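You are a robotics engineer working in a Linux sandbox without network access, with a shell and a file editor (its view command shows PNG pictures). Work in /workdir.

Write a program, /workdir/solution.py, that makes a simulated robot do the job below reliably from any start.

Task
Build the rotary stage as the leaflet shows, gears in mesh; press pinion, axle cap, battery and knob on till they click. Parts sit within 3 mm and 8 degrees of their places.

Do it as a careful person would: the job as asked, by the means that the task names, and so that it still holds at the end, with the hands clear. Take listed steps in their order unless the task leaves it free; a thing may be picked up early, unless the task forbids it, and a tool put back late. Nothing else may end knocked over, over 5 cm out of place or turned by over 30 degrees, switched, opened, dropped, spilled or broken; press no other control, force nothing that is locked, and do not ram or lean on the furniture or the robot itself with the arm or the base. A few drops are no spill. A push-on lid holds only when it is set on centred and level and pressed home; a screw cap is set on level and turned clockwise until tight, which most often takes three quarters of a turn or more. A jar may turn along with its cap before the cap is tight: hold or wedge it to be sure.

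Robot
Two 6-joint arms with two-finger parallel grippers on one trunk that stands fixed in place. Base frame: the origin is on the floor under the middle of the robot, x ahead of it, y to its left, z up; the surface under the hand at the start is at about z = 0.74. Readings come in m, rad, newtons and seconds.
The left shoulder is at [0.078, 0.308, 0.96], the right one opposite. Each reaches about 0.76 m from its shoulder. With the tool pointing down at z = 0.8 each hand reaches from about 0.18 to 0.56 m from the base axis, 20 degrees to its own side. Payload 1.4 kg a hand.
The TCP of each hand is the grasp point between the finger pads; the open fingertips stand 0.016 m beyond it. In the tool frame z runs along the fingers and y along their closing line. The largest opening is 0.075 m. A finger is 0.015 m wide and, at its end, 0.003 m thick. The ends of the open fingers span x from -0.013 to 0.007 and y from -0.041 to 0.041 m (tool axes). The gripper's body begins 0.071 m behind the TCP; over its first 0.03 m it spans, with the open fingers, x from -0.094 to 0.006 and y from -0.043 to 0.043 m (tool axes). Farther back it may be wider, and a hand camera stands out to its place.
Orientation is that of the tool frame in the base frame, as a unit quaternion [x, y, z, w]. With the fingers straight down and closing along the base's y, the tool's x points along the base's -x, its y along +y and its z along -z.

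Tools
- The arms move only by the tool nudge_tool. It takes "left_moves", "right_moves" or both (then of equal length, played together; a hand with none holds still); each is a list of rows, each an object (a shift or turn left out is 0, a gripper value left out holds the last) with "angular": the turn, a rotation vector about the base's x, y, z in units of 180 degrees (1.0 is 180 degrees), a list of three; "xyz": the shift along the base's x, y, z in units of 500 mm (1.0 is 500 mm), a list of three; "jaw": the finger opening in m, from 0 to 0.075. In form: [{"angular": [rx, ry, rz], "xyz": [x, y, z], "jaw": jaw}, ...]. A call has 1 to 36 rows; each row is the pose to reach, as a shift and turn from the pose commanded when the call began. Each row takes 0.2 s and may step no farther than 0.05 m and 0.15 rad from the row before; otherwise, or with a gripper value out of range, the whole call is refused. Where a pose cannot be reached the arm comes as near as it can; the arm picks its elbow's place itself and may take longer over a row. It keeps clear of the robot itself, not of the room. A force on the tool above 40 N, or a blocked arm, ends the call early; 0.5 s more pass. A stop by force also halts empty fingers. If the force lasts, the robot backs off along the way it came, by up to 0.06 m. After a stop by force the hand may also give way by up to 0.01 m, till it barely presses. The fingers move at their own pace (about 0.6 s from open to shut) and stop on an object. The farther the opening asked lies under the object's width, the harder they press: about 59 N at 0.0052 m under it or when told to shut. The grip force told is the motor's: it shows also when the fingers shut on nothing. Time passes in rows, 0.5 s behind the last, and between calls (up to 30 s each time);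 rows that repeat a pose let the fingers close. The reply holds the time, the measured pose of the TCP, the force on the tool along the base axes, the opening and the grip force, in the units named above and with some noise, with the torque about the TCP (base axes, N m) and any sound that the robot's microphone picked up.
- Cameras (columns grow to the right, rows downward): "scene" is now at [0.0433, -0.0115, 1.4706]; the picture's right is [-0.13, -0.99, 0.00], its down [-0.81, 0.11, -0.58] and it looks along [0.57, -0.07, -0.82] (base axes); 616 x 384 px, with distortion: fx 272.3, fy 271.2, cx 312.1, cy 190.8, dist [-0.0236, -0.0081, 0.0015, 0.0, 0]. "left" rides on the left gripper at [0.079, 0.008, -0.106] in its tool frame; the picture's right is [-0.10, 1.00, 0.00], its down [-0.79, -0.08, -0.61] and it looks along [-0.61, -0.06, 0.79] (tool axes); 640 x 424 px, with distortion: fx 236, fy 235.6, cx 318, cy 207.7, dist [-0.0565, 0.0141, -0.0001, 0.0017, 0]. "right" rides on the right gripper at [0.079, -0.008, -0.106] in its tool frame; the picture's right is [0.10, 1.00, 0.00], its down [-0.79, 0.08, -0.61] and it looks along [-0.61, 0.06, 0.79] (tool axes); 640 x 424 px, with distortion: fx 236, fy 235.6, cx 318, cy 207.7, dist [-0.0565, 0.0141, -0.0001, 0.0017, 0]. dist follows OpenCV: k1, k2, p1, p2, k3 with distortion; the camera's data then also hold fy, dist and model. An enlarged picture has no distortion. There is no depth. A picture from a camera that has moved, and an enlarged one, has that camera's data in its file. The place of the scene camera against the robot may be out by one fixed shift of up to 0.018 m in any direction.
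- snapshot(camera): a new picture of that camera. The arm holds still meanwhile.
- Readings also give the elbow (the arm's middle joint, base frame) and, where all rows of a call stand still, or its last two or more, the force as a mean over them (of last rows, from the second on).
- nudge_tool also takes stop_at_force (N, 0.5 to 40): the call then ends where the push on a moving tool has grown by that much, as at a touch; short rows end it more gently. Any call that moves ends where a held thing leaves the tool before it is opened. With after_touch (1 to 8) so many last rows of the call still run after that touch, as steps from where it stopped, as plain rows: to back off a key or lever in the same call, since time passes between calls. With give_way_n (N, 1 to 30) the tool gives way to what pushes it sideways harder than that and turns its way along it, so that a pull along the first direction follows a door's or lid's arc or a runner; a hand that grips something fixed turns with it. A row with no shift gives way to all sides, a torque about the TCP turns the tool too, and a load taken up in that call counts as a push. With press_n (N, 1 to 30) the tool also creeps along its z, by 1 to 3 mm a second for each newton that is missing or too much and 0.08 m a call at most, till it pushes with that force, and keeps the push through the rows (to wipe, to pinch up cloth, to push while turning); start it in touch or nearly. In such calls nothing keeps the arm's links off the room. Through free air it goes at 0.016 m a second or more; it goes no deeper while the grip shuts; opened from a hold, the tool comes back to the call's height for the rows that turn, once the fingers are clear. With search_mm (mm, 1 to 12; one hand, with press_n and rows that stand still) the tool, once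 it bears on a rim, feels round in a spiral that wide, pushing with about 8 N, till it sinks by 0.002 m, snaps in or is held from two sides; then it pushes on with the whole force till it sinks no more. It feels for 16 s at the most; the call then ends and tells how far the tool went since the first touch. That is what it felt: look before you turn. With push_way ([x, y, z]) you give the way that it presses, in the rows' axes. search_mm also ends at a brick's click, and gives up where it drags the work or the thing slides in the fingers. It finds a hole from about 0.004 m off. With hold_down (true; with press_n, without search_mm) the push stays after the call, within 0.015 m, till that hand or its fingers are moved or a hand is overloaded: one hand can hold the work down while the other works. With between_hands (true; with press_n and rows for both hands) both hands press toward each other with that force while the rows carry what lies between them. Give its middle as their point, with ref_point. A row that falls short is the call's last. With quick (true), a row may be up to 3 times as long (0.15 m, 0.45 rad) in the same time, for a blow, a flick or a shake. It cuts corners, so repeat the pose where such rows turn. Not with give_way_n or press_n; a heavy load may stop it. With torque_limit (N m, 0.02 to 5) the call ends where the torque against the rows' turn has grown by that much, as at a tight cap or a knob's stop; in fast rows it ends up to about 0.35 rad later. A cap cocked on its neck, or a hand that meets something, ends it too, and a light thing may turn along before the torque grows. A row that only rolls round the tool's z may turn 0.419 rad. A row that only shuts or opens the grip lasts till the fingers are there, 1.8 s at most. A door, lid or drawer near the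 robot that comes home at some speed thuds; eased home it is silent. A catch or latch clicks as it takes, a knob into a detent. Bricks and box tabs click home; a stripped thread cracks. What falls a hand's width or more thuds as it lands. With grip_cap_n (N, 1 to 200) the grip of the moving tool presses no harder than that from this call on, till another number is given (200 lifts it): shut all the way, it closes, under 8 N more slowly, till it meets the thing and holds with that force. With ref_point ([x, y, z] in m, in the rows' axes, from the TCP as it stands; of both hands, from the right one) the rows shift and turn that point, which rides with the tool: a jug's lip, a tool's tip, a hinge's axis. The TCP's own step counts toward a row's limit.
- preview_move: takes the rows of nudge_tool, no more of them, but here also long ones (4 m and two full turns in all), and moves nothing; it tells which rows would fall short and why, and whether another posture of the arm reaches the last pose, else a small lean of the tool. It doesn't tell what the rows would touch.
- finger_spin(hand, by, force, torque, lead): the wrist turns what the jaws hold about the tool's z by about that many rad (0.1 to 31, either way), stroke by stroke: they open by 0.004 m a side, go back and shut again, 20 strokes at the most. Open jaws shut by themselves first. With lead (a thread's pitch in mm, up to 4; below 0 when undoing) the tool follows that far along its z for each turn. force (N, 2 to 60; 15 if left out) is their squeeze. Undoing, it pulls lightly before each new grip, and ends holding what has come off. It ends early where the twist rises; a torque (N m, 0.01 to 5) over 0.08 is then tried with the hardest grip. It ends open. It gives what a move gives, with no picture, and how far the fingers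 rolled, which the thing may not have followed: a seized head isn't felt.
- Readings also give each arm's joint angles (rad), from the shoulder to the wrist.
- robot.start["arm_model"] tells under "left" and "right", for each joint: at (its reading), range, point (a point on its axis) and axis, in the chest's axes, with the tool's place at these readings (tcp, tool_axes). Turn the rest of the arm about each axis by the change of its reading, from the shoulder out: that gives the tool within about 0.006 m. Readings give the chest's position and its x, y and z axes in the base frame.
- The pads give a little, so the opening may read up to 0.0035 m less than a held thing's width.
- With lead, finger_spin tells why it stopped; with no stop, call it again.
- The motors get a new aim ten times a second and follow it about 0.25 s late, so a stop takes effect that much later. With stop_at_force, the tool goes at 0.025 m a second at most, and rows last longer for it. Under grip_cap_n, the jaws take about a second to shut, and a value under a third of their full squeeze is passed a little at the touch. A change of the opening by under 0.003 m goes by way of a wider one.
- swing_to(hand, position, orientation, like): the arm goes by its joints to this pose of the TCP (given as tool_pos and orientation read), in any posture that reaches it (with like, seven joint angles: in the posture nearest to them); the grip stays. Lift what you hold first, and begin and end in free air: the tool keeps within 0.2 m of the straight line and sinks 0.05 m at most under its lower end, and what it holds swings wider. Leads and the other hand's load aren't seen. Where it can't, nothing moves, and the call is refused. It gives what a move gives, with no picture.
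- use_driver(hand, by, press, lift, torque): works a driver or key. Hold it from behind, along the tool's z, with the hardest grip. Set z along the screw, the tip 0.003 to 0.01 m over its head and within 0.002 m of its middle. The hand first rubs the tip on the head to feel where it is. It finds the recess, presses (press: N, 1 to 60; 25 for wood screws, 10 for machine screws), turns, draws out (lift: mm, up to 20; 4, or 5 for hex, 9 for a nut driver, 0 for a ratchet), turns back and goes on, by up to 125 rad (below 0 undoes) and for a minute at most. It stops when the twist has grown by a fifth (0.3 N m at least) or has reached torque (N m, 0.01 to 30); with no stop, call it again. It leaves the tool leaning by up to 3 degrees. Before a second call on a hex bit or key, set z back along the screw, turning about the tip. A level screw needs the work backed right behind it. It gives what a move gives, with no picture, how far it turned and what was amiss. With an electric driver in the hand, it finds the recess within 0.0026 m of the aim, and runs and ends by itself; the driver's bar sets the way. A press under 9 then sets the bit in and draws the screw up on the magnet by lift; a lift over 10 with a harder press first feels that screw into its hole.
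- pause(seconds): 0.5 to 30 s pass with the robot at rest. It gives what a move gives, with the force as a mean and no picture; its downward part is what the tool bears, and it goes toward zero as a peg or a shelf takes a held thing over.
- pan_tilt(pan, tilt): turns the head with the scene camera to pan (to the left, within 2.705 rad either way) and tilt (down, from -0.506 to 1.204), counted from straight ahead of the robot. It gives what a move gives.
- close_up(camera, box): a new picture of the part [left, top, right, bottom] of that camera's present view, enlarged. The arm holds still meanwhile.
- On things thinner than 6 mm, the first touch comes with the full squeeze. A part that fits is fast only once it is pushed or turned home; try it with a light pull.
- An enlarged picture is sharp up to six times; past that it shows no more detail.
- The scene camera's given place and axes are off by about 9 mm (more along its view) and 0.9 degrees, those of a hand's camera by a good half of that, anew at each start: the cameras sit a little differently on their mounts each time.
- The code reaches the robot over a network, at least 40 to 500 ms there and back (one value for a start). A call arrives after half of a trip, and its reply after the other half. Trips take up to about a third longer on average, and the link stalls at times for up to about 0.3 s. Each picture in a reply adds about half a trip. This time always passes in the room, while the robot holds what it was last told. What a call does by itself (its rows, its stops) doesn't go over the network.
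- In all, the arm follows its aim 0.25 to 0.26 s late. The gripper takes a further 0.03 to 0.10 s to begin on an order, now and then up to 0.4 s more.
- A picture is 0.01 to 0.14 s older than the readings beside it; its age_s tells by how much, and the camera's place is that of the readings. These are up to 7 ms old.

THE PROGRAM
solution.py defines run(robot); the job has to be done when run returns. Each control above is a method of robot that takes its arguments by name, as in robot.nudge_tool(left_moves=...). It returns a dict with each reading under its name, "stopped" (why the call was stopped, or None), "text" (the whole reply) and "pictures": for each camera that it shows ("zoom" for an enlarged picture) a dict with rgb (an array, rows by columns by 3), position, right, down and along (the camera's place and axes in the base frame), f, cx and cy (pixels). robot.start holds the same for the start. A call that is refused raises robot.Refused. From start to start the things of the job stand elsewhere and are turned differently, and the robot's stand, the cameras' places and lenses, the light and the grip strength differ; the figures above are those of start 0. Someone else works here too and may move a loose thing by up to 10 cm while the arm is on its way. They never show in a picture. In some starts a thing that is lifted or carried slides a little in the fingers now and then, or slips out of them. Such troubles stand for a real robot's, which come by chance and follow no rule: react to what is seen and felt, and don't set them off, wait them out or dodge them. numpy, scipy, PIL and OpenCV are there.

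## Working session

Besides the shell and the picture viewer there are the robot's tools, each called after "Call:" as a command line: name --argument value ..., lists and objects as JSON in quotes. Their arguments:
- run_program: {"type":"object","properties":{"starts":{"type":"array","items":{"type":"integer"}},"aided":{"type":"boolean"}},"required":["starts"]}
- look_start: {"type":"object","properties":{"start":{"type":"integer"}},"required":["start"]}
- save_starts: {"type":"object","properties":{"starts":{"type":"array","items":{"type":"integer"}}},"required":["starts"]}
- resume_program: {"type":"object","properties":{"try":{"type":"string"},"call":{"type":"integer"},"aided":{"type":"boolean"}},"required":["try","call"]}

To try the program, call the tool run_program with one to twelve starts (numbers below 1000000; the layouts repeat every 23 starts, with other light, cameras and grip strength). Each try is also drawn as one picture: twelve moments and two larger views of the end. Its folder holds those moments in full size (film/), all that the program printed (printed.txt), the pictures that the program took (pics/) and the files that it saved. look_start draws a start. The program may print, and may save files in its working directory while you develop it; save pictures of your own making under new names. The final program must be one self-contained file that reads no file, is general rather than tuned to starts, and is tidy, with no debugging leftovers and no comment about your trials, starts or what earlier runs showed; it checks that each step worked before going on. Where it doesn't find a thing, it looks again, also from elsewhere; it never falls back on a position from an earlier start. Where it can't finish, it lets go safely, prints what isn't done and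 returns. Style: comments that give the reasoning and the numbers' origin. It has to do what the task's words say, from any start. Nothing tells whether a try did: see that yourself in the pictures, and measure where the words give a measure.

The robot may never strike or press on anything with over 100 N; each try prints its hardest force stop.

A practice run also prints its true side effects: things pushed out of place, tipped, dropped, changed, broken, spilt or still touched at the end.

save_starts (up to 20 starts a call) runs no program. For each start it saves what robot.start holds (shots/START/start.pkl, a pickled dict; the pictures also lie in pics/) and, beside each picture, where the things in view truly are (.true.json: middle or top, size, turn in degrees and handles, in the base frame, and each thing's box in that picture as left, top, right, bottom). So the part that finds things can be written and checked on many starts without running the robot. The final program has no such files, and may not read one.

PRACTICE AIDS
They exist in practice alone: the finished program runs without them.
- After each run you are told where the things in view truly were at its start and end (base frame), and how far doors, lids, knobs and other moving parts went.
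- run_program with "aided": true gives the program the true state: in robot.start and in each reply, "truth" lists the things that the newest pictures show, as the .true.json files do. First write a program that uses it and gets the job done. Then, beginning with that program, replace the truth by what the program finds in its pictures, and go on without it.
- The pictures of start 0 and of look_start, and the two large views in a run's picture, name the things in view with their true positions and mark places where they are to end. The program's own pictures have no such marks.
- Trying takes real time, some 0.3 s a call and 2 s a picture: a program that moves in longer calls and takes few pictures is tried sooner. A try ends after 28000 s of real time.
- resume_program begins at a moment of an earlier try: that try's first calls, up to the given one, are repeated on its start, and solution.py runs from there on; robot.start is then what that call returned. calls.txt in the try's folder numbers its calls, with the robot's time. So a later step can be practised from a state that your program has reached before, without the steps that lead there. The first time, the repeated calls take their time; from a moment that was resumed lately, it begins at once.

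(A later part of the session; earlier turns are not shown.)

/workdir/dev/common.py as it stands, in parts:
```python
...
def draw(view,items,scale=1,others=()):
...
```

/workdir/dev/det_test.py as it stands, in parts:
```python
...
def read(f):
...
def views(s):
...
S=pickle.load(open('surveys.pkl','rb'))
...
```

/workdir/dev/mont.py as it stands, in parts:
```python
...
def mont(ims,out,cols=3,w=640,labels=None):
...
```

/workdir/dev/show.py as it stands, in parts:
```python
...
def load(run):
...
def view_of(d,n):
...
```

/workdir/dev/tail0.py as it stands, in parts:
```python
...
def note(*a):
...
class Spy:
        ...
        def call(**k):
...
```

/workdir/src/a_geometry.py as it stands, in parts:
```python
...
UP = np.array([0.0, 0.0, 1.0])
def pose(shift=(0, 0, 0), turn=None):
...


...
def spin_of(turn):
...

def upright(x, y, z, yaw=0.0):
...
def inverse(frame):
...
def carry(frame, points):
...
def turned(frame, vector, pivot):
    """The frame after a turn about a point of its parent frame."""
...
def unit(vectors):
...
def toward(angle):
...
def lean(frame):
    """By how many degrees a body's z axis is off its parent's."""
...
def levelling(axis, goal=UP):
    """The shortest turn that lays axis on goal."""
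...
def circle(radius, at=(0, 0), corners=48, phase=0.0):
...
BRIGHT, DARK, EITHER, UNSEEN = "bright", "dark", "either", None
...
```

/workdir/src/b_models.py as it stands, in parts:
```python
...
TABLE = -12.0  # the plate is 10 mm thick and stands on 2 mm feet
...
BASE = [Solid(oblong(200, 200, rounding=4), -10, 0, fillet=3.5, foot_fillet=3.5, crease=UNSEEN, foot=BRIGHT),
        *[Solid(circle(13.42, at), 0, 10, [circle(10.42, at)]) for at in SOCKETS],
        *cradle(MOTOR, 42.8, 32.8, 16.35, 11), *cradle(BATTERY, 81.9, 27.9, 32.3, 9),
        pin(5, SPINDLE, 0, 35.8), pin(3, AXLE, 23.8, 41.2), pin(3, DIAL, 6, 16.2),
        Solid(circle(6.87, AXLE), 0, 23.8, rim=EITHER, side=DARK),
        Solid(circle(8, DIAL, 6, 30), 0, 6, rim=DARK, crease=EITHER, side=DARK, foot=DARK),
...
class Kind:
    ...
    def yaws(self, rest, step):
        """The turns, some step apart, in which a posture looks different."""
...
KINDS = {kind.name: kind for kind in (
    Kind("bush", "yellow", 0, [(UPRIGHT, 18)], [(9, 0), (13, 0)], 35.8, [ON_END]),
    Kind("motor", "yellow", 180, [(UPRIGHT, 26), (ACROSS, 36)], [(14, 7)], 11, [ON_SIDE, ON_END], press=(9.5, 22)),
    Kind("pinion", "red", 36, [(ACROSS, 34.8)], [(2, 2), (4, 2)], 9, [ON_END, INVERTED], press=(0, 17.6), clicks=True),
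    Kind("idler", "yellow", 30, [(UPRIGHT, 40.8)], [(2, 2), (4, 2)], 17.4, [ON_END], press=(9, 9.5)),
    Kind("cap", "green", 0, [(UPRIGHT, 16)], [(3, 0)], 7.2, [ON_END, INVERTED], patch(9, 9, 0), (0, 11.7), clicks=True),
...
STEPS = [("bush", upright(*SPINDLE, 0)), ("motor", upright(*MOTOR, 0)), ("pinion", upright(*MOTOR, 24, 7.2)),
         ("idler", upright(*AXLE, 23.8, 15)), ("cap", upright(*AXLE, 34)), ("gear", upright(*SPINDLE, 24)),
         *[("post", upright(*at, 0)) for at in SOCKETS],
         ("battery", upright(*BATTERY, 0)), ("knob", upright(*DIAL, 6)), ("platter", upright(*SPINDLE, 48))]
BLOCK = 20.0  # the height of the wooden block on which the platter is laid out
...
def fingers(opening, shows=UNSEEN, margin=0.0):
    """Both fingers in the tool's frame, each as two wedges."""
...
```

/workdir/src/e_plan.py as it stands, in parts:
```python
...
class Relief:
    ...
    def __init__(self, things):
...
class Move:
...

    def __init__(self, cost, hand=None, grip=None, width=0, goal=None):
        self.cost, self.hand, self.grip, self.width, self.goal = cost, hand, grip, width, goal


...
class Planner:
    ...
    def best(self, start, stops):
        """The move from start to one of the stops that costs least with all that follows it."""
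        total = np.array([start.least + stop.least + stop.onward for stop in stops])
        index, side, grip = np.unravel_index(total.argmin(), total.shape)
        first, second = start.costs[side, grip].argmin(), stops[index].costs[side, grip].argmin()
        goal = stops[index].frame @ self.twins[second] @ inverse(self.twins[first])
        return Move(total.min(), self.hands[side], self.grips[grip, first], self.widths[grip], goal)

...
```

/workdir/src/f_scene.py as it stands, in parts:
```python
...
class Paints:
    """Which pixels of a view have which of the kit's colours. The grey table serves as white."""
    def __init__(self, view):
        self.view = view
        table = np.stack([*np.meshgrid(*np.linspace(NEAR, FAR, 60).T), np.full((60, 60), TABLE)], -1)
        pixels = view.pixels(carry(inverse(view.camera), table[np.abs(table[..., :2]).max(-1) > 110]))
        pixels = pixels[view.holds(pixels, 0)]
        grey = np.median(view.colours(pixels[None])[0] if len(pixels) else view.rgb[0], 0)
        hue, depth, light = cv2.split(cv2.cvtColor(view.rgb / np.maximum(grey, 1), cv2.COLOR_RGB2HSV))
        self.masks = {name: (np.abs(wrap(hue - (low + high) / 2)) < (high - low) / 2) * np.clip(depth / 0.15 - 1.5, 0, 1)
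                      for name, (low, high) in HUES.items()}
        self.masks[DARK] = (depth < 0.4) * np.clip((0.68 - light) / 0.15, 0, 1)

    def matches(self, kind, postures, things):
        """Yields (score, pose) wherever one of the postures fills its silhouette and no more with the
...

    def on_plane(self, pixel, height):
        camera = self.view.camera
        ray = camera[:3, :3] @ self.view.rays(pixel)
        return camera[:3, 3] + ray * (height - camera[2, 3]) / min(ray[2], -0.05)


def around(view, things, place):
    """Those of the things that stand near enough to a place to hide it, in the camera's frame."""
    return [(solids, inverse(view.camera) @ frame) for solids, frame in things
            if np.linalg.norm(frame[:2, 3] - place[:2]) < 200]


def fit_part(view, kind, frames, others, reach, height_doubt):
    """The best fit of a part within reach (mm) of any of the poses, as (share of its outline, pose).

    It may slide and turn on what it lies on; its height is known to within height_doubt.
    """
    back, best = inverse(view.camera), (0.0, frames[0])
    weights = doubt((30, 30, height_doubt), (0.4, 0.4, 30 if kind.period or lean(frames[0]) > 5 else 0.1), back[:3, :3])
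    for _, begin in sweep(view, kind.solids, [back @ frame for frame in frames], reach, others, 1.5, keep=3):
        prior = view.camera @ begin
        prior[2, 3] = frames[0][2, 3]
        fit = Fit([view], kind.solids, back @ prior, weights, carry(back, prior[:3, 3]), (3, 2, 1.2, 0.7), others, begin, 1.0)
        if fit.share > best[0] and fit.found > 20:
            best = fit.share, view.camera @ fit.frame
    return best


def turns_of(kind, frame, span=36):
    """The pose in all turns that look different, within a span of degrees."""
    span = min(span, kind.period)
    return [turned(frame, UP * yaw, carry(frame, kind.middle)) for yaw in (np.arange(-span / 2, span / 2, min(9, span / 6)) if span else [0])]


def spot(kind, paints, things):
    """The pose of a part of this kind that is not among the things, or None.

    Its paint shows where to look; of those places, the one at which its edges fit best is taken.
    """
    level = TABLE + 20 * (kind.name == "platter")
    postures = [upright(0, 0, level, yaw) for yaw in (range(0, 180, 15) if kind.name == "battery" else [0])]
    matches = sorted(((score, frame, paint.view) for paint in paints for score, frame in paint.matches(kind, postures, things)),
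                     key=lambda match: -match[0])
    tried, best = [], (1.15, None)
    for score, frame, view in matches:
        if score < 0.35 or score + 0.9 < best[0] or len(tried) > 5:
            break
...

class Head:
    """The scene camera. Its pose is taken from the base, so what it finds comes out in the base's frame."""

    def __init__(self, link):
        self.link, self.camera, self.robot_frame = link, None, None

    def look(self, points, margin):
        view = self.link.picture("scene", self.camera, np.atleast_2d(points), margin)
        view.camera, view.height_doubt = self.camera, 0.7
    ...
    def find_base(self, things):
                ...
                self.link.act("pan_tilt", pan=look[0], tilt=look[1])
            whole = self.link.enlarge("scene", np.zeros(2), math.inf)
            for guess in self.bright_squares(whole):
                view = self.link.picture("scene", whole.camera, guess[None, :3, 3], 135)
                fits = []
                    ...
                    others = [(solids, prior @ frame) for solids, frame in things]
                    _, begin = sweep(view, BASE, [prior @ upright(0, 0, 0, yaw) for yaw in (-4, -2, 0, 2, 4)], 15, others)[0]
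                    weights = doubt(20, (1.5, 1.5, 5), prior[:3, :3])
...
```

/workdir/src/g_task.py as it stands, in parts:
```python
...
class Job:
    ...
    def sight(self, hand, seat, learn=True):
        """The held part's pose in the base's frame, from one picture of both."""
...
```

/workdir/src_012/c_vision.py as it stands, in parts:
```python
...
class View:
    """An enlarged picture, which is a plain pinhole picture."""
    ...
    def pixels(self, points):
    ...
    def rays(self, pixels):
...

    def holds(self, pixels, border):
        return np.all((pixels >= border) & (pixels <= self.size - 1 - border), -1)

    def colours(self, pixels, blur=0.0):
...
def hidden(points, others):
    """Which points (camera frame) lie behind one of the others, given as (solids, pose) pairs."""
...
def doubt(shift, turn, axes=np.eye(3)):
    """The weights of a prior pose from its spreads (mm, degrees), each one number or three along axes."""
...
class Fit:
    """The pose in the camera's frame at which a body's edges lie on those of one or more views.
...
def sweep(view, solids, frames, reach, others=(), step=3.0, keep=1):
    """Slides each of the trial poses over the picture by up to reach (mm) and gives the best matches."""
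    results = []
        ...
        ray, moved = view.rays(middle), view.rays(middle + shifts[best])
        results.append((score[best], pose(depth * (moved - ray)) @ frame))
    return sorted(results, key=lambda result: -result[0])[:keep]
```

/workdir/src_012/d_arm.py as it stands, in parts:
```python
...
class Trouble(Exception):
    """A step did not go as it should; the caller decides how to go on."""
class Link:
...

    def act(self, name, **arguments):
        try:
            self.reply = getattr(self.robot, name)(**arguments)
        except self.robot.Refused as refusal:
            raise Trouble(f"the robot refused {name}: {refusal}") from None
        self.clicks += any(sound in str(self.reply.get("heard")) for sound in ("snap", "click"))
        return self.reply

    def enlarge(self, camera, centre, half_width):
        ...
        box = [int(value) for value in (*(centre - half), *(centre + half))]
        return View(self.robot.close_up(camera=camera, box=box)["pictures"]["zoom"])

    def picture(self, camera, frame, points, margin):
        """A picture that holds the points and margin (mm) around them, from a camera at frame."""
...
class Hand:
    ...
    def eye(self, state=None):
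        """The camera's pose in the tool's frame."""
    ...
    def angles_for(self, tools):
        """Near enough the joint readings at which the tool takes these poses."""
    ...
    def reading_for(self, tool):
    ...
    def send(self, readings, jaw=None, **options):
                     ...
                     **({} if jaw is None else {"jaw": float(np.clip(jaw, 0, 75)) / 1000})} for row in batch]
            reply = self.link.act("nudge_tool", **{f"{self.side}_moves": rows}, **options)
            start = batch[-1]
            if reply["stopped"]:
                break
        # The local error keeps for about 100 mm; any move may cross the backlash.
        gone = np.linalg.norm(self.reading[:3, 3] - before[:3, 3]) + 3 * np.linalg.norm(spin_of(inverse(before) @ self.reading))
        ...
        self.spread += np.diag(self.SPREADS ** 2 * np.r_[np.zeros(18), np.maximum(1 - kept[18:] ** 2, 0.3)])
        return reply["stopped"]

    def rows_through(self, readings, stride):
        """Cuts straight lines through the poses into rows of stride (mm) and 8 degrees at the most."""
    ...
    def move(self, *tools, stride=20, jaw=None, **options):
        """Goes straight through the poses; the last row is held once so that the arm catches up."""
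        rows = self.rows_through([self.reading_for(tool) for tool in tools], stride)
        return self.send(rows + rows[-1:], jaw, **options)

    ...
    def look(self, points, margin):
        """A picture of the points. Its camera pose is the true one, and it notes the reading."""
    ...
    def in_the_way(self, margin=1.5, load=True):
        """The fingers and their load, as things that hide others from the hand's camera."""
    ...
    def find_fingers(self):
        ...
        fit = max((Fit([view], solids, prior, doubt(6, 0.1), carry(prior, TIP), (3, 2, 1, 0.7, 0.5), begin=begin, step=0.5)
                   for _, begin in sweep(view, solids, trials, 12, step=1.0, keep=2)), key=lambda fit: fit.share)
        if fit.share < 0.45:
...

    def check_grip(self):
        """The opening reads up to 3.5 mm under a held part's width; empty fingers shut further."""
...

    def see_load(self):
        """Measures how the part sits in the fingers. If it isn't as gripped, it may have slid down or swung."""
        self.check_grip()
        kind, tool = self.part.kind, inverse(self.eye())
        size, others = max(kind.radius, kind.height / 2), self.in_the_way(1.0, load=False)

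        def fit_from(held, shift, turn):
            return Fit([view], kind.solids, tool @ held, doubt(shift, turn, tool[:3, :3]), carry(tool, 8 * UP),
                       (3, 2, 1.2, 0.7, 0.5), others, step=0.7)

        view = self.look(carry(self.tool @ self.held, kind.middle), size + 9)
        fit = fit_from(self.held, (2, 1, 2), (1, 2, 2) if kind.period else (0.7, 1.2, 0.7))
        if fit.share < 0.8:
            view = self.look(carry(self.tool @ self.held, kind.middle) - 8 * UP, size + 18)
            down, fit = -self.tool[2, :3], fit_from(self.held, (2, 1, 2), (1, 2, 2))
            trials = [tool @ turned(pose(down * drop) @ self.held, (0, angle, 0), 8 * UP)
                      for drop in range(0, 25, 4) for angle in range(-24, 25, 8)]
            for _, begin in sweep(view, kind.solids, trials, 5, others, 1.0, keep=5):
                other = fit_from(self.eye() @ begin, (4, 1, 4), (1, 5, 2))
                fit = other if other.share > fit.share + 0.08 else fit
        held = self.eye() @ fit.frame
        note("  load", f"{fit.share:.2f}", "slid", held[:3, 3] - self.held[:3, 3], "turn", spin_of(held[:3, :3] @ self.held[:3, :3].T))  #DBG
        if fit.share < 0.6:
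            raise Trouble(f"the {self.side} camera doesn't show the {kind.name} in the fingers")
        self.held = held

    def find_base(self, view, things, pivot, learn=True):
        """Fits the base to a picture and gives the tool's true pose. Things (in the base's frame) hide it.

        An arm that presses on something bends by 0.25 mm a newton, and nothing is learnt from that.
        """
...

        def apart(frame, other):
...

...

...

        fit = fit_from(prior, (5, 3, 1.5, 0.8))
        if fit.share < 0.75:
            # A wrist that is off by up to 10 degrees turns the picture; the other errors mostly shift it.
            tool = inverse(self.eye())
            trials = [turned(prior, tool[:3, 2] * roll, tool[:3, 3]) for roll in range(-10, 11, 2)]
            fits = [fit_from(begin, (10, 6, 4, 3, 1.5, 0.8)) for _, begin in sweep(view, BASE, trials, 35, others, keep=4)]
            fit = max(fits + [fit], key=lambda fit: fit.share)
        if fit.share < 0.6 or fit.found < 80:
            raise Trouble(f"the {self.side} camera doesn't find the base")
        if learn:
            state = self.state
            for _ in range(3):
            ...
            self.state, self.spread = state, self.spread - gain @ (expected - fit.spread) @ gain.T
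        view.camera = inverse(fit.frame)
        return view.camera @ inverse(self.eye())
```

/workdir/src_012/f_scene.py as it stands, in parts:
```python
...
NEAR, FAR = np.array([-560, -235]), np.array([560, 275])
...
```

```bash
cd /workdir; python3 - <<'EOF'
import re
p='src/d_arm.py';s=open(p).read()
s=s.replace('''    def act(self, name, **arguments):
        try:
            self.reply = getattr(self.robot, name)(**arguments)
        except self.robot.Refused as refusal:
            raise Trouble(f"the robot refused {name}: {refusal}") from None
        self.clicks += any(sound in str(self.reply.get("heard")) for sound in ("snap", "click"))
        return self.reply
''','''    def call(self, name, **arguments):
        try:
            reply = getattr(self.robot, name)(**arguments)
        except self.robot.Refused as refusal:
            raise Trouble(f"the robot refused {name}: {refusal}") from None
        self.clicks += any(sound in str(reply.get("heard")) for sound in ("snap", "click"))
        return reply

    def act(self, name, **arguments):
        """A call that gives new readings. Tells why it was stopped, if it was."""
        self.reply = self.call(name, **arguments)
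        return self.reply["stopped"]
''')
s=s.replace('View(self.robot.close_up(camera=camera, box=box)["pictures"]["zoom"])','View(self.call("close_up", camera=camera, box=box)["pictures"]["zoom"])')
s=s.replace('''            reply = self.link.act("nudge_tool", **{f"{self.side}_moves": rows}, **options)
            start = batch[-1]
            if reply["stopped"]:
                break
''','''            stopped, start = self.link.act("nudge_tool", **{f"{self.side}_moves": rows}, **options), batch[-1]
            if stopped:
                break
''')
s=s.replace('''        return reply["stopped"]

    def rows_through''','''        return stopped

    def rows_through''')
s=s.replace('''        rows = self.rows_through([self.reading_for(tool) for tool in tools], stride)
''','''        if self.angles_for(tools[-1])[2] < 5:
            raise Trouble(f"the {self.side} arm doesn't reach that far")
        rows = self.rows_through([self.reading_for(tool) for tool in tools], stride)
''')
a=s.index('    def see_load(self):');b=s.index('    def find_base(self, view')
s=s[:a]+'''    def see_load(self):
        """Measures how the part sits in the fingers. If it isn't as gripped, it may have slid down or swung."""
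        self.check_grip()
        kind, tool, others = self.part.kind, inverse(self.eye()), self.in_the_way(1.0, load=False)
        middle, pads = carry(self.tool @ self.held, kind.middle), 8 * UP

        def fit_from(held, shift, turn):
            return Fit([view], kind.solids, tool @ held, doubt(shift, turn, tool[:3, :3]), carry(tool, pads),
                       (3, 2, 1.2, 0.8), others, step=0.7)

        view = self.look(middle, kind.size + 9)
        fit = fit_from(self.held, (2, 1, 2), (1, 2, 2) if kind.period else (0.7, 1.2, 0.7))
        if fit.share < 0.68:
            view = self.look(middle - 8 * UP, kind.size + 18)
            down, fit = -self.tool[2, :3], fit_from(self.held, (2, 1, 2), (1, 2, 2))
            trials = [tool @ turned(pose(down * drop) @ self.held, (0, angle, 0), pads)
                      for drop in range(0, 25, 4) for angle in range(-24, 25, 8)]
            slid = [fit_from(self.eye() @ begin, (4, 1, 4), (1, 5, 2))
                    for begin, _ in sweep(view, kind.solids, trials, 5, others, 1.0, keep=5)]
            fit = max([fit, *(other for other in slid if other.share > fit.share + 0.15)], key=lambda fit: fit.share)
        held = self.eye() @ fit.frame
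        note("  load", f"{fit.share:.2f}", "slid", held[:3, 3] - self.held[:3, 3], "turn", spin_of(held[:3, :3] @ self.held[:3, :3].T))  #DBG
        if fit.share < 0.5:
            raise Trouble(f"the {self.side} camera doesn't show the {kind.name} in the fingers")
        self.held = held

'''+s[b:]
s=s.replace('''        """Fits the base to a picture and gives the tool's true pose. Things (in the base's frame) hide it.

''','''        """Fits the base, as far as the things leave it in sight, to a view and sets the view's camera right.

''')
a=s.index('        if fit.share < 0.75:\n            # A wrist');b=s.index('        if learn:\n')
s=s[:a]+'''        if fit.share < 0.75:
            # Most errors only shift the picture. For the rest, poses all over the range expected are tried.
            draws = np.random.default_rng(0).multivariate_normal(np.zeros(6), 1.5 * expected, 40)
            trials = [prior, *(pose(draw[3:]) @ turned(prior, draw[:3], carry(prior, pivot)) for draw in draws)]
            fits = [fit_from(begin, (10, 6, 4, 3, 1.5, 0.8)) for begin, _ in sweep(view, BASE, trials, 35, others, keep=5)]
            fit = max([fit, *fits], key=lambda fit: fit.share)
        note("  base", f"{fit.share:.2f}", fit.found, apart(fit.frame, prior)) if fit.share < 0.75 else 0  #DBG
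        if fit.share < 0.6 or fit.found < 80:
            raise Trouble(f"the {self.side} camera doesn't find the base")
'''+s[b:]
s=s.replace('''        view.camera = inverse(fit.frame)
        return view.camera @ inverse(self.eye())
''','''        view.camera = inverse(fit.frame)
''')
s=s.replace('for _, begin in sweep(view, solids, trials, 12, step=1.0, keep=2))','for begin, _ in sweep(view, solids, trials, 12, step=1.0, keep=2))')
open(p,'w').write(s)

p='src/c_vision.py';s=open(p).read()
s=s.replace('''    """Slides each of the trial poses over the picture by up to reach (mm) and gives the best matches."""''','''    """Slides trial poses over the picture by up to reach (mm). Gives the best as (pose slid, trial pose)."""''')
s=s.replace('''        results.append((score[best], pose(depth * (moved - ray)) @ frame))
    return sorted(results, key=lambda result: -result[0])[:keep]''','''        results.append((score[best], pose(depth * (moved - ray)) @ frame, frame))
    return [result[1:] for result in sorted(results, key=lambda result: -result[0])[:keep]]''')
s=s.replace('''    def holds(self, pixels, border):''','''    def at_height(self, point, height):
        """The point at that height which is in line with the camera and the point given."""
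        ray = unit(point - self.camera[:3, 3])
        return self.camera[:3, 3] + ray * (height - self.camera[2, 3]) / min(ray[2], -0.05)

    def holds(self, pixels, border):''')
open(p,'w').write(s)

p='src/e_plan.py';s=open(p).read()
s=s.replace('''    def __init__(self, cost, hand=None, grip=None, width=0, goal=None):
        self.cost, self.hand, self.grip, self.width, self.goal = cost, hand, grip, width, goal''','''    def __init__(self, cost, hand, grip, width, goal, to_seat=False):
        self.cost, self.hand, self.grip, self.width, self.goal, self.to_seat = cost, hand, grip, width, goal, to_seat''')
s=s.replace("self.grips[grip, first], self.widths[grip], goal)","self.grips[grip, first], self.widths[grip], goal, index == 0)")
open(p,'w').write(s)
EOF
grep -n "battery" runs/012_start64/notes.txt | cut -c1-170 | head -30
```

```text
4:[8]   survey battery [ 289.5 -116.4  -12.3] yaw 102 lean 1
300:[410]   locate battery 0.92 moved [10.1 10.1  5.7] yaw 101.7
301:[410] battery right tilt 38 cost 0.7 goal [-28. -74.   0.] angles [ -8.7  31.6 108.4   0.1  12.   18.9]
302:[412]   locate battery 0.94 moved [ 0.6 -1.3 -2.6] yaw 101.7
304:[414]   locate battery 0.96 moved [-0.2 -0.9 -2.2] yaw 101.8
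306:[416]   locate battery 0.99 moved [-0.3 -0.2  0. ] yaw 101.8
311:[426]   survey battery [242.7 -98.7 -11.6] yaw 153 lean 2
312:[429]   locate battery 0.84 moved [18.  -0.1  7. ] yaw 153.4
313:[429] battery right tilt 38 cost 0.9 goal [-28. -74.   0.] angles [-9.1 41.5 84.8 36.9 35.5 71. ]
314:[431]   locate battery 0.79 moved [ 4.6 -1.9 -4. ] yaw 154.0
316:[433]   locate battery 0.86 moved [ 0.8 -0.8 -2.8] yaw 154.0
318:[435]   locate battery 0.83 moved [ 0.1 -0.1 -1.1] yaw 154.0
438:[572] TROUBLE the battery doesn't go into its seat 
440:[589]   locate battery 0.58 moved [ 7.3 -3.7 -2.8] yaw 154.2
441:[589] battery right tilt 10 cost 2.0 goal [-28. -74.   0.] angles [ 8.7 61.1 48.6 72.1 -8.9 57.9]
442:[591]   locate battery 0.43 moved [ 2.5 -3.9  3.7] yaw 154.4
443:[591] TROUBLE the right camera doesn't show the battery where it was 
444:[600]   locate battery 0.63 moved [ 3.   6.1 12.6] yaw 153.8
445:[600] battery right tilt 10 cost 2.1 goal [-28. -74.   0.] angles [  -6.8   43.6   79.    50.3    8.8 -106.8]
446:[602]   locate battery 0.72 moved [-1.8  0.4  1.6] yaw 154.0
448:[604]   locate battery 0.74 moved [-1.1 -0.3 -2.5] yaw 154.1
450:[606]   locate battery 0.74 moved [-0.5 -0.2 -0.5] yaw 154.1
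452:[608]   locate battery 0.74 moved [-0.3 -0.2 -0.3] yaw 154.2
455:[609] TROUBLE the battery is not in the fingers as it should be 
456:[619]   locate battery 0.84 moved [17.3 -0.2  9.2] yaw 154.0
457:[619] battery right tilt 33 cost 2.2 goal [-28. -74.   0.] angles [-6.9 41.5 82.8 40.1 30.4 70.5]
458:[621]   locate battery 0.76 moved [ 4.  -1.3 -3.8] yaw 154.7
460:[623]   locate battery 0.82 moved [ 2.4 -1.3 -2.9] yaw 154.6
462:[625]   locate battery 0.79 moved [-1.   0.3 -0.6] yaw 154.7
584:[767] TROUBLE the battery doesn't go into its seat 
```

```bash
cd /workdir/dev; grep -n "locate \(knob\|cap\|bush\|motor\|post\)" ../runs/012_start55/notes.txt | cut -c1-60 | awk 'NR%4==1' | head; python3 - <<'EOF'
from show import *
d,L=load('012_start64')
ims=[view_of(d,n)['rgb'][...,::-1].copy() for n in (410,412,429,431,589,600)]
mont(ims,'/workdir/pics/m.png',3,520)
EOF
```

```text
15:[18]   locate bush 0.98 moved [ 0.3 -3.  -0.1] yaw -0.0
```

View /workdir/pics/m.png

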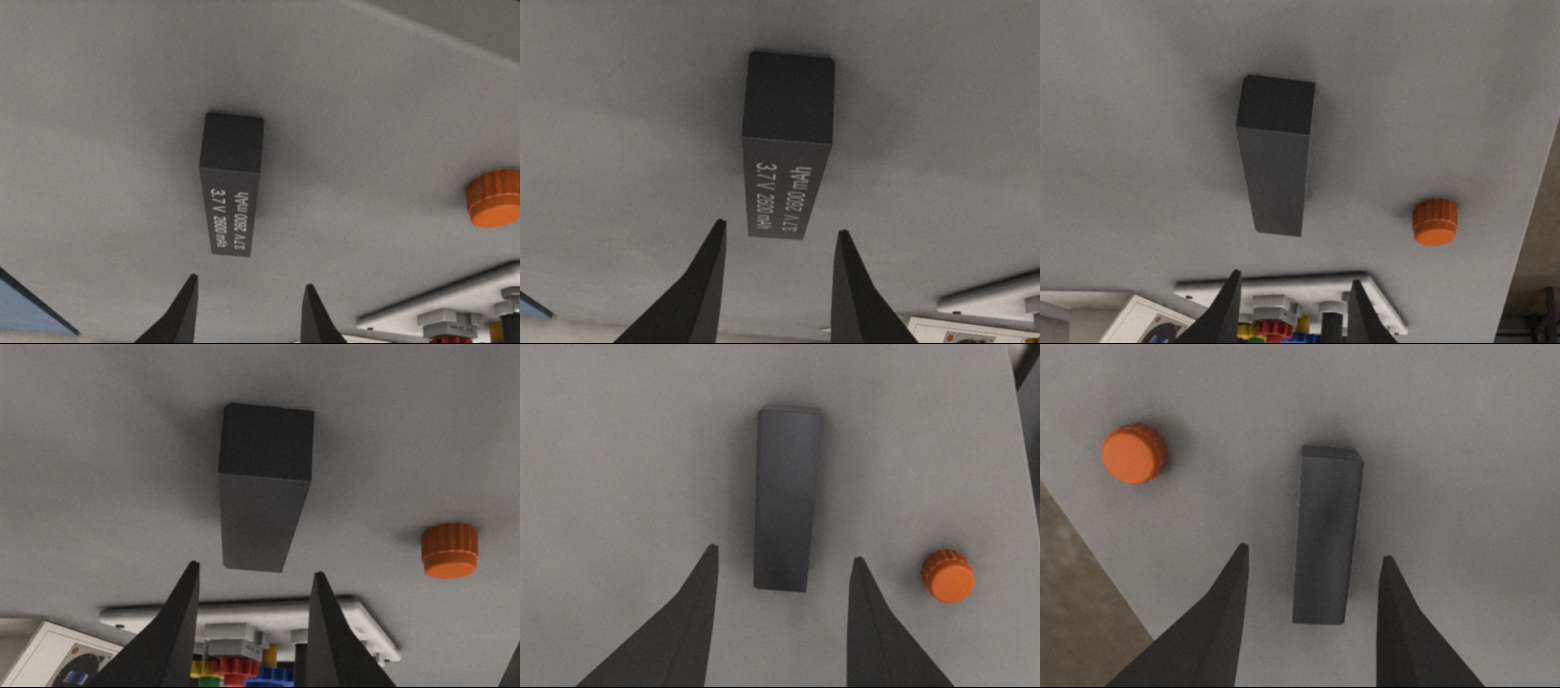

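```bash
cd /workdir; python3 - <<'EOF'
p='src/f_scene.py';s=open(p).read()
s=s.replace("np.clip((0.68 - light) / 0.15, 0, 1)","np.clip((0.82 - light) / 0.2, 0, 1)")
s=s.replace('''    def on_plane(self, pixel, height):
        camera = self.view.camera
        ray = camera[:3, :3] @ self.view.rays(pixel)
        return camera[:3, 3] + ray * (height - camera[2, 3]) / min(ray[2], -0.05)
''','''    def on_plane(self, pixel, height):
        return self.view.at_height(carry(self.view.camera, self.view.rays(pixel)), height)
''')
a=s.index('def around(view');b=s.index('class Head:')
s=s[:a]+'''def around(view, things, place):
    """What may hide a place from a view, in the camera's frame."""
    return view.blind + [(solids, inverse(view.camera) @ frame) for solids, frame in [(BASE, np.eye(4)), *things]
                         if np.linalg.norm(frame[:2, 3] - place[:2]) < 200]


def marked(view, kind, frame, others):
    """1 if a part's label or bore shows where it should, -1 if that face is blank, 0 if it is out of sight."""
    if kind.mark is None:
        return 0
    local = inverse(view.camera) @ frame
    points = carry(local, kind.mark)
    if abs(unit(local[:3, 3]) @ local[:3, 2]) < 0.25 or hidden(points, [(kind.solids, local), *others]).mean() > 0.3:
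        return 0
    light = view.colours(view.pixels(points)[None], 0.7).max(-1)
    dim, bright = np.percentile(light, (10, 90))
    DEV['mark'] = (bright - dim) / bright  #DBG
    return 1 if bright - dim > 0.2 * bright else -1


def fit_part(view, kind, frames, others, reach, free=False):
    """The best fit of a part within reach (mm) of any of the poses, as (score, pose).

    The score is the share of its outline that is found, give or take a quarter for its mark. The part
    slides and turns on what it lies on; if free, it may also lean on something or lie on top of it.
    """
    back, results = inverse(view.camera), [(0.0, frames[0])]
    height, tilt = (10, 12) if free else (view.height_doubt, 0.4)
    weights = doubt((30, 30, height), (tilt, tilt, 30 if kind.period or 5 < lean(frames[0]) < 175 else 0.1), back[:3, :3])
    for slid, trial in sweep(view, kind.solids, [back @ frame for frame in frames], reach, others, 1.5, keep=4):
        was = carry(view.camera @ trial, kind.middle)
        middle = view.at_height(carry(view.camera @ slid, kind.middle), was[2])
        prior = back @ pose(middle - was) @ view.camera @ trial
        fit = Fit([view], kind.solids, prior, weights, carry(back, middle), (3, 2, 1.2, 0.7), others, step=1.0)
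        if fit.found > 20:
            frame = view.camera @ fit.frame
            results.append((fit.share + 0.25 * marked(view, kind, frame, others), frame))
    return max(results, key=lambda result: result[0])


def turns_of(kind, frame, span):
    """The pose in all turns about the upright that look different, within a span of degrees."""
    span = min(span, kind.period if abs(frame[2, 2]) > 0.9 else 360)
    return [turned(frame, UP * yaw, carry(frame, kind.middle))
            for yaw in (np.arange(-span / 2, span / 2, min(9, span / 6)) if span else [0])]


def levels(kind, place):
    """The heights of what a part may be lying on."""
    return [0] if np.abs(place[:2]).max() < 100 else [TABLE + BLOCK, TABLE] if kind.name == "platter" else [TABLE]


def fit_fallen(view, kind, frame, others, reach):
    """Like fit_part, for a part near a pose that may have come to rest in any way at all.

    Pictures tell little of depth, so the likelier cases are given a lead of 0.1 over the others: a part
    that fell onto its seat over one that lies flat, and that over one that leans.
    """
    def moved(posture):
        inner = carry(posture, kind.middle)
        return pose(view.at_height(middle, inner[2]) - inner) @ posture

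    middle, results = carry(frame, kind.middle), []
    for rest, level in itertools.product(kind.rests, levels(kind, middle)):
        results.append(fit_part(view, kind, [moved(upright(0, 0, level, yaw) @ rest) for yaw in kind.yaws(rest, 12)], others, reach))
    for _, found in sorted(results, key=lambda result: -result[0])[:2]:
        tipped = [turned(found, tilt * toward(way), carry(found, kind.middle))
                  for tilt, way in [(0, 0), *itertools.product((12, 24), range(0, 360, 45))]]
        score, found = fit_part(view, kind, tipped, others, 4, free=True)
        results.append((score - 0.1, found))
    for name, seat in STEPS:
        if name == kind.name and np.linalg.norm((moved(seat) - seat)[:3, 3]) < reach + 6:
            score, found = fit_part(view, kind, turns_of(kind, seat, 36), others, 4)
            results.append((score + 0.1 * (np.linalg.norm((found - seat)[:2, 3]) < 3), found))
    note("   postures", [(round(float(score), 2), round(lean(found))) for score, found in results])  #DBG
    return max(results, key=lambda result: result[0])


def settled(kind, frame):
    """A pose that is within 4 degrees of a posture of rest is laid exactly in it."""
    turn = min((levelling(frame[:3, :3] @ rest[2, :3]) for rest in kind.rests), key=np.linalg.norm)
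    return turned(frame, turn, carry(frame, kind.middle)) if np.linalg.norm(turn) < 4 else frame


def spot(kind, paints, things, look=None):
    """The pose of a part of this kind that is not among the things, or None.

    Its paint shows where to look; of those places, the one at which its edges fit best is taken. The
    part is taken to stand as it was laid out, unless there is a means to look at each place closely.
    """
    postures = [upright(0, 0, levels(kind, FAR)[0], yaw) @ rest for rest in kind.rests[:None if look else 1]
                for yaw in (kind.yaws(rest, 30 if look else 15) if kind.name == "battery" or 45 < lean(rest) < 135 else [0])]
    matches = sorted(((fill, frame, paint.view) for paint in paints for fill, frame in paint.matches(kind, postures, things)),
                     key=lambda match: -match[0])
    tried, best = [], (1.0 if look else 1.15, None)
    for fill, frame, view in matches:
        middle, reach = carry(frame, kind.middle), 4 + kind.size / 4
        if fill < (0.25 if look else 0.35) or fill + 0.9 < best[0] or len(tried) > 5:
            break
        if all(np.linalg.norm(middle - other) > max(12, kind.size / 2) for other in tried):
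            tried.append(middle)
            if look:
                view = look(middle, kind.size + 2 * reach)
                score, frame = fit_fallen(view, kind, frame, around(view, things, middle), reach)
            else:
                trials = turns_of(kind, frame, 36 if kind.name == "battery" else 180)
                score, frame = fit_part(view, kind, trials, around(view, things, middle), reach)
            if score > 0.6 and fill + score > best[0]:
                best = fill + score, settled(kind, frame)
    return best[1]


'''+s[b:]
s=s.replace("_, begin = sweep(view, BASE,","begin, _ = sweep(view, BASE,")
open(p,'w').write(s)
EOF
cd dev; cat >> common.py <<'EOF'
DEV={}
def note(*a): pass
EOF
cat > t8.py <<'EOF'
from show import *
import collections
out=collections.defaultdict(list)
for run in sorted(glob.glob('../runs/01[02]*')+glob.glob('../runs/009*')):
    try: d,L=load(os.path.basename(run))
    except Exception as e: continue
    best={}
    for f in L['fits']:
        if f['kind']=='battery' and f['share']>.75 and f['share']>best.get(f['n'],dict(share=0))['share']: best[f['n']]=f
    row=[]
    for n,f in list(best.items())[:1]+[x for x in best.items() if x[1]['frame'][2,3]<400][:7]:
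        v=View(view_of(d,n));DEV['mark']=-1;v.camera=np.eye(4)
        marked(v,KINDS['battery'],f['frame'],[]);row.append(f"{n}:{f['frame'][2,3]:.0f}:{DEV['mark']:.2f}")
    print(os.path.basename(run),*row)
EOF
python3 t8.py
```

```text
009_start31
009_start33
009_start35
009_start36
009_start38
009_start41
009_start44
009_start45
010_start47 8:773:0.39
010_start50 8:820:0.41
010_start52 8:848:0.42
010_start54 8:848:0.44
012_start55 8:762:0.42
012_start57 5:894:0.48 381:172:0.54 383:164:0.49 385:159:0.44 387:159:0.41 392:160:0.57 407:167:0.60
012_start59 8:897:0.41 382:157:0.50 384:152:0.50 386:146:0.41 391:146:0.49 401:146:0.47 402:146:0.45 418:152:0.52
012_start60 348:783:0.42 350:175:0.60 352:162:0.60 354:153:0.56 358:153:0.64 376:160:0.64
012_start62 8:823:0.47 373:165:0.60 375:155:0.62 377:144:0.56 379:143:0.57 383:143:0.56 406:156:0.55
012_start63 8:835:0.41 359:182:0.60 361:166:0.62 363:154:0.60 368:154:0.74 383:167:0.64
012_start64 8:868:0.46 410:163:0.53 412:151:0.46 414:148:0.29 416:148:0.25 429:141:0.08 431:147:0.13 433:148:0.21
012_start65 8:910:0.48
```

```bash
cd /workdir; python3 - <<'EOF'
p='src/f_scene.py';s=open(p).read()
a=s.index("    light = view.colours(view.pixels(points)[None], 0.7)");b=s.index("def fit_part")
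s=s[:a]+'''    # Beyond an even slope of its shading, a blank face varies by under 10 % and a marked one by over 25 %.
    light, plane = view.colours(view.pixels(points)[None], 0.7)[0].max(-1), np.c_[kind.mark[:, :2], np.ones(len(points))]
    rest = light - plane @ np.linalg.lstsq(plane, light, rcond=None)[0]
    DEV['mark'] = np.ptp(np.percentile(rest, (5, 95))) / np.percentile(light, 95)  #DBG
    return 1 if np.ptp(np.percentile(rest, (5, 95))) > 0.2 * np.percentile(light, 95) else -1


'''+s[b:]
open(p,'w').write(s)
EOF
cd dev; python3 t8.py | tail -8; (python3 det_test.py 0 2 > /tmp/d0.txt & python3 det_test.py 1 2 > /tmp/d1.txt; wait); cat /tmp/d0.txt /tmp/d1.txt
```

```text
012_start55 8:762:0.46
012_start57 5:894:0.52 381:172:0.56 383:164:0.53 385:159:0.47 387:159:0.44 392:160:0.63 407:167:0.62
012_start59 8:897:0.44 382:157:0.52 384:152:0.47 386:146:0.35 391:146:0.47 401:146:0.47 402:146:0.46 418:152:0.55
012_start60 348:783:0.44 350:175:0.62 352:162:0.62 354:153:0.59 358:153:0.68 376:160:0.65
012_start62 8:823:0.49 373:165:0.62 375:155:0.66 377:144:0.61 379:143:0.61 383:143:0.64 406:156:0.58
012_start63 8:835:0.46 359:182:0.62 361:166:0.64 363:154:0.64 368:154:0.72 383:167:0.66
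012_start64 8:868:0.50 410:163:0.54 412:151:0.48 414:148:0.30 416:148:0.29 429:141:0.08 431:147:0.10 433:148:0.06
012_start65 8:910:0.51
008_start23 8s [] ghosts ['battery']
008_start25 6s [] ghosts ['battery']
008_start27 7s [] ghosts ['battery']
008_start29 7s [] ghosts ['battery']
009_start31 7s [] ghosts []
009_start35 10s ['battery 365', 'post 297', 'post MISSING'] ghosts ['battery']
009_start38 7s [] ghosts ['post', 'battery']
009_start44 8s [] ghosts []
010_start47 7s [] ghosts ['battery']
010_start52 7s [] ghosts []
012_start55 7s ['battery 671'] ghosts ['battery']
012_start59 6s [] ghosts []
012_start62 7s [] ghosts []
012_start64 6s [] ghosts ['battery']
008_start24 7s [] ghosts []
008_start26 5s [] ghosts []
008_start28 7s [] ghosts []
008_start30 7s [] ghosts []
009_start33 8s [] ghosts ['battery']
009_start36 7s [] ghosts []
009_start41 6s [] ghosts ['battery']
009_start45 8s [] ghosts []
010_start50 6s [] ghosts ['battery']
010_start54 7s [] ghosts ['battery']
012_start57 9s ['battery 694', 'post MISSING'] ghosts ['battery']
012_start60 6s [] ghosts ['battery']
012_start63 5s [] ghosts []
012_start65 6s [] ghosts []
```

```bash
cd /workdir/dev; cat > t9.py <<'EOF'
from det_test import *
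import show
ims=[]
G=spot.__globals__
_fp=G['fit_part']
for s in S:
    if not any(k in s['name'] for k in sys.argv[1:]): continue
    V=views(s);P=[Paints(v) for v in V]
    things=[(KINDS[n].solids,upright(*c[:2],TABLE+20*(n=='platter'),y)) for n,c,y in s['truth'] if n in('platter','gear')]
    k=KINDS['battery']
    post=[upright(0,0,TABLE,y) for y in range(0,180,15)]
    M=sorted(((sc,f,p.view) for p in P for sc,f in p.matches(k,post,things)),key=lambda m:-m[0]);tried=[];row=[]
    for sc,f,v in M:
        if sc<.35 or len(tried)>3: break
        if all(np.linalg.norm(f[:3,3]-o)>20 for o in tried):
            tried.append(f[:3,3]);DEV['mark']=-1
            score,g=fit_part(v,k,turns_of(k,f,36),around(v,things,f[:3,3]),14);m=marked(v,k,g,[])
            e=min([np.linalg.norm((g[:3,3]-c)[:2]) for n,c,y in s['truth'] if n=='battery'],default=-1)
            row.append(f"fill {sc:.2f} share {score-.25*m:.2f} mark {DEV['mark']:.2f} e{e:.0f}")
            im=draw(v,[(k.solids,inverse(v.camera)@g,(0,255,0))],3);c=(v.pixels(carry(inverse(v.camera),g[:3,3]))*3).astype(int)
            im=np.pad(im,((200,200),(200,200),(0,0)))[c[1]:c[1]+400,c[0]:c[0]+400].copy();cv2.putText(im,s['name'][-2:]+f" {sc:.2f} {score:.2f}",(5,30),0,1,(0,0,255),2);ims.append(im)
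    print(s['name'],row)
mont(ims,'/workdir/pics/m.png',6,260)
EOF
python3 t9.py t35 t55 t57 t23 t25 t60
```

```text
008_start23 ['fill 0.51 share 0.90 mark 0.44 e1', 'fill 0.51 share 0.45 mark 0.41 e602', 'fill 0.50 share 0.16 mark 0.29 e531', 'fill 0.49 share 0.48 mark 0.47 e653']
008_start25 ['fill 0.56 share 0.94 mark 0.51 e3', 'fill 0.46 share 0.42 mark 0.55 e727', 'fill 0.45 share 0.51 mark 0.33 e337', 'fill 0.44 share 0.38 mark 0.69 e332']
009_start35 ['fill 0.50 share 0.53 mark 0.61 e365', 'fill 0.47 share 0.42 mark 0.09 e445', 'fill 0.46 share 0.38 mark 0.08 e845', 'fill 0.44 share 0.07 mark 0.30 e549']
012_start55 ['fill 0.46 share 0.37 mark 0.39 e617', 'fill 0.45 share 0.26 mark 0.42 e596', 'fill 0.44 share 0.49 mark 0.63 e671', 'fill 0.44 share 0.49 mark 0.62 e699']
012_start57 ['fill 0.48 share 0.46 mark 0.67 e694', 'fill 0.48 share 0.23 mark 0.48 e522', 'fill 0.48 share 0.26 mark 0.51 e522', 'fill 0.47 share 0.37 mark 0.43 e468']
012_start60 ['fill 0.50 share 0.88 mark 0.45 e1', 'fill 0.46 share 0.45 mark 0.48 e519', 'fill 0.45 share 0.53 mark 0.39 e476', 'fill 0.45 share 0.51 mark 0.58 e536']
```

```bash
cd /workdir/dev; cat > t10.py <<'EOF'
from det_test import *
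ims=[]
for s in S:
    if not any(k in s['name'] for k in sys.argv[1:]): continue
    V=views(s);c=[c for n,c,y in s['truth'] if n=='battery']
    if not c: continue
    px=[v.pixels(carry(inverse(v.camera),c[0])) for v in V];k=np.argmin([np.abs(p/v.size-.5).max() for p,v in zip(px,V)]);v=V[k]
    P=Paints(v);a=v.rgb[...,::-1].astype(np.uint8).copy();cv2.circle(a,tuple(px[k].astype(int)),50,(0,0,255),1)
    ims+=[a,cv2.cvtColor((255*P.masks[DARK]).astype(np.uint8),cv2.COLOR_GRAY2BGR)]
mont(ims,'/workdir/pics/m.png',4,400)
EOF
python3 t10.py t35 t55 t57 t23 t25 t60
```

```text
(no output)
```

View /workdir/pics/m.png

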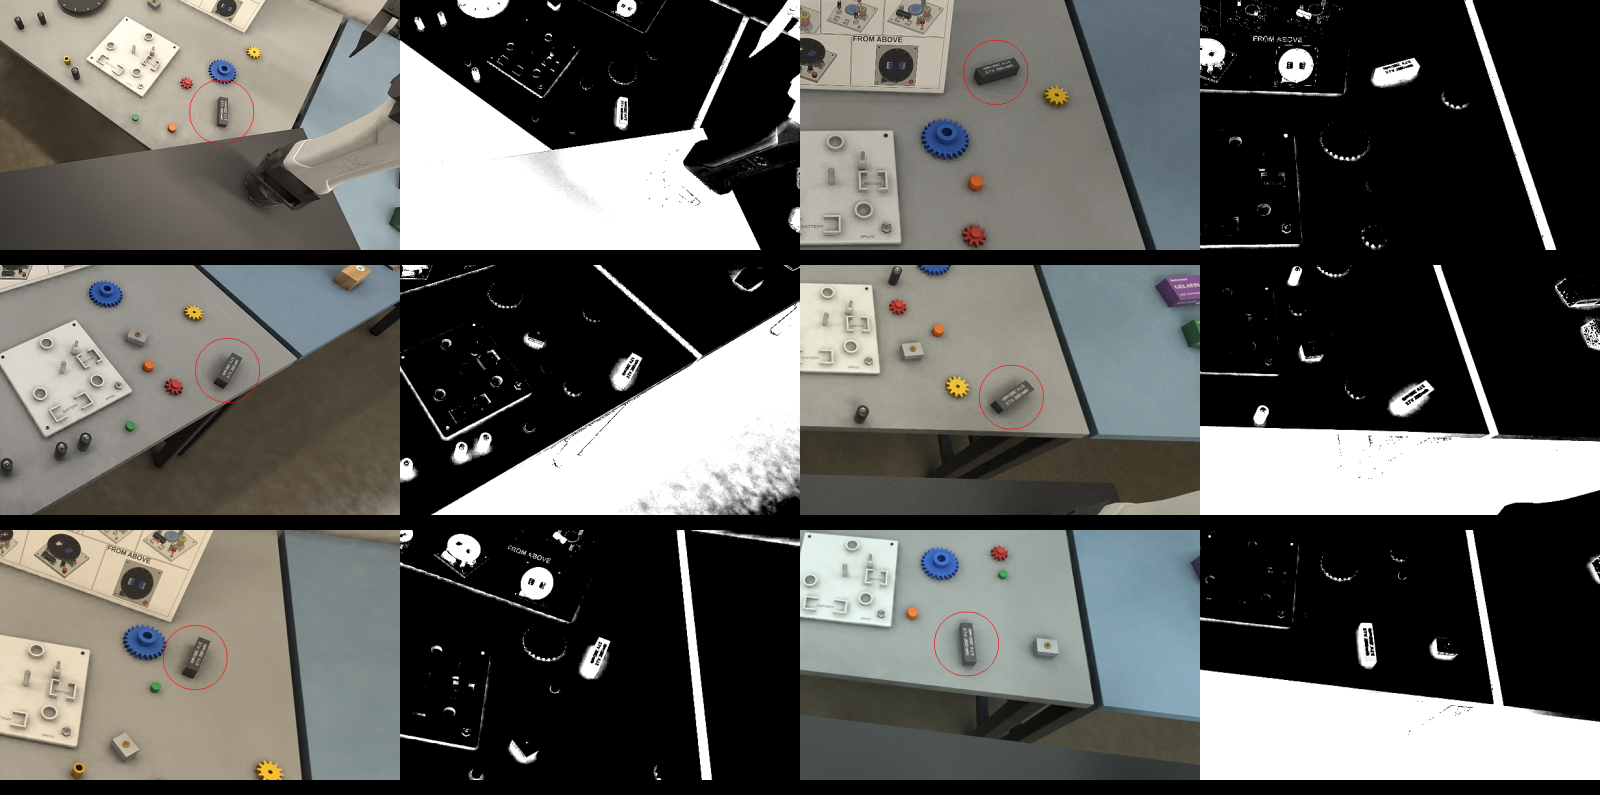

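```bash
cd /workdir/dev; cat > t11.py <<'EOF'
from det_test import *
opts=[(.68,.15,0),(.68,.15,3),(.75,.2,3),(.8,.3,3),(.8,.3,5),(.85,.4,3),(.75,.25,3)]
R={o:{'battery':[],'post':[]} for o in opts}
for s in S[int(sys.argv[1])::2]:
    V=views(s);P=[Paints(v) for v in V];HS=[]
    for v in V:
        table = np.stack([*np.meshgrid(*np.linspace(NEAR, FAR, 60).T), np.full((60, 60), TABLE)], -1)
        pixels = v.pixels(carry(inverse(v.camera), table[np.abs(table[..., :2]).max(-1) > 110]));pixels = pixels[v.holds(pixels, 0)]
        grey = np.median(v.colours(pixels[None])[0], 0);HS.append(cv2.split(cv2.cvtColor(v.rgb / grey, cv2.COLOR_RGB2HSV)))
    for o in opts:
        for p,(h,dp,l) in zip(P,HS):
            m=((dp<.4)*np.clip((o[0]-l)/o[1],0,1)).astype(np.float32)
            p.masks[DARK]=cv2.morphologyEx(m,cv2.MORPH_CLOSE,np.ones((o[2],o[2]))) if o[2] else m
        for name in ('battery','post'):
            things=[(KINDS[n].solids,upright(*c[:2],TABLE+20*(n=='platter'),y)) for n,c,y in s['truth'] if n in('platter','gear')+(('battery',) if name=='post' else ())]
            k=KINDS[name];T=[c for n,c,y in s['truth'] if n==name]
            if len(T)<(1 if name=='battery' else 3): continue
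            post=[upright(0,0,TABLE,y) for y in (range(0,180,15) if name=='battery' else [0])]
            M=[(sc,[np.linalg.norm((f[:3,3]-c)[:2]) for c in T]) for p in P for sc,f in p.matches(k,post,things)]
            R[o][name].append((min(max([sc for sc,e in M if e[i]<10],default=0) for i in range(len(T))),max([sc for sc,e in M if min(e)>30],default=0)))
for o in opts:
    print(o,*[f"{n}: true min {a[:,0].min():.2f} mean {a[:,0].mean():.2f} false max {a[:,1].max():.2f} margin min {(a[:,0]-a[:,1]).min():.2f} |" for n,a in ((n,np.array(v)) for n,v in R[o].items())])
EOF
(python3 t11.py 0 > /tmp/d0.txt & python3 t11.py 1 > /tmp/d1.txt; wait); cat /tmp/d0.txt /tmp/d1.txt
```

```text
(0.68, 0.15, 0) battery: true min 0.41 mean 0.57 false max 0.64 margin min -0.03 | post: true min 0.73 mean 0.77 false max 0.57 margin min 0.20 |
(0.68, 0.15, 3) battery: true min 0.46 mean 0.65 false max 0.65 margin min -0.02 | post: true min 0.73 mean 0.81 false max 0.56 margin min 0.24 |
(0.75, 0.2, 3) battery: true min 0.42 mean 0.64 false max 0.65 margin min -0.03 | post: true min 0.73 mean 0.80 false max 0.54 margin min 0.26 |
(0.8, 0.3, 3) battery: true min 0.35 mean 0.59 false max 0.63 margin min -0.11 | post: true min 0.69 mean 0.77 false max 0.53 margin min 0.24 |
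(0.8, 0.3, 5) battery: true min 0.49 mean 0.69 false max 0.66 margin min 0.02 | post: true min 0.68 mean 0.80 false max 0.52 margin min 0.27 |
(0.85, 0.4, 3) battery: true min 0.30 mean 0.55 false max 0.60 margin min -0.15 | post: true min 0.64 mean 0.73 false max 0.53 margin min 0.21 |
(0.75, 0.25, 3) battery: true min 0.38 mean 0.61 false max 0.64 margin min -0.08 | post: true min 0.72 mean 0.80 false max 0.53 margin min 0.27 |
(0.68, 0.15, 0) battery: true min 0.40 mean 0.61 false max 0.61 margin min -0.06 | post: true min 0.74 mean 0.76 false max 0.51 margin min 0.24 |
(0.68, 0.15, 3) battery: true min 0.42 mean 0.67 false max 0.62 margin min -0.05 | post: true min 0.76 mean 0.80 false max 0.52 margin min 0.26 |
(0.75, 0.2, 3) battery: true min 0.47 mean 0.65 false max 0.63 margin min -0.00 | post: true min 0.77 mean 0.80 false max 0.53 margin min 0.25 |
(0.8, 0.3, 3) battery: true min 0.42 mean 0.61 false max 0.63 margin min -0.04 | post: true min 0.70 mean 0.77 false max 0.52 margin min 0.18 |
(0.8, 0.3, 5) battery: true min 0.51 mean 0.71 false max 0.65 margin min 0.04 | post: true min 0.71 mean 0.81 false max 0.51 margin min 0.22 |
(0.85, 0.4, 3) battery: true min 0.39 mean 0.57 false max 0.61 margin min -0.07 | post: true min 0.64 mean 0.74 false max 0.52 margin min 0.13 |
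(0.75, 0.25, 3) battery: true min 0.42 mean 0.63 false max 0.63 margin min -0.05 | post: true min 0.76 mean 0.79 false max 0.52 margin min 0.25 |
```

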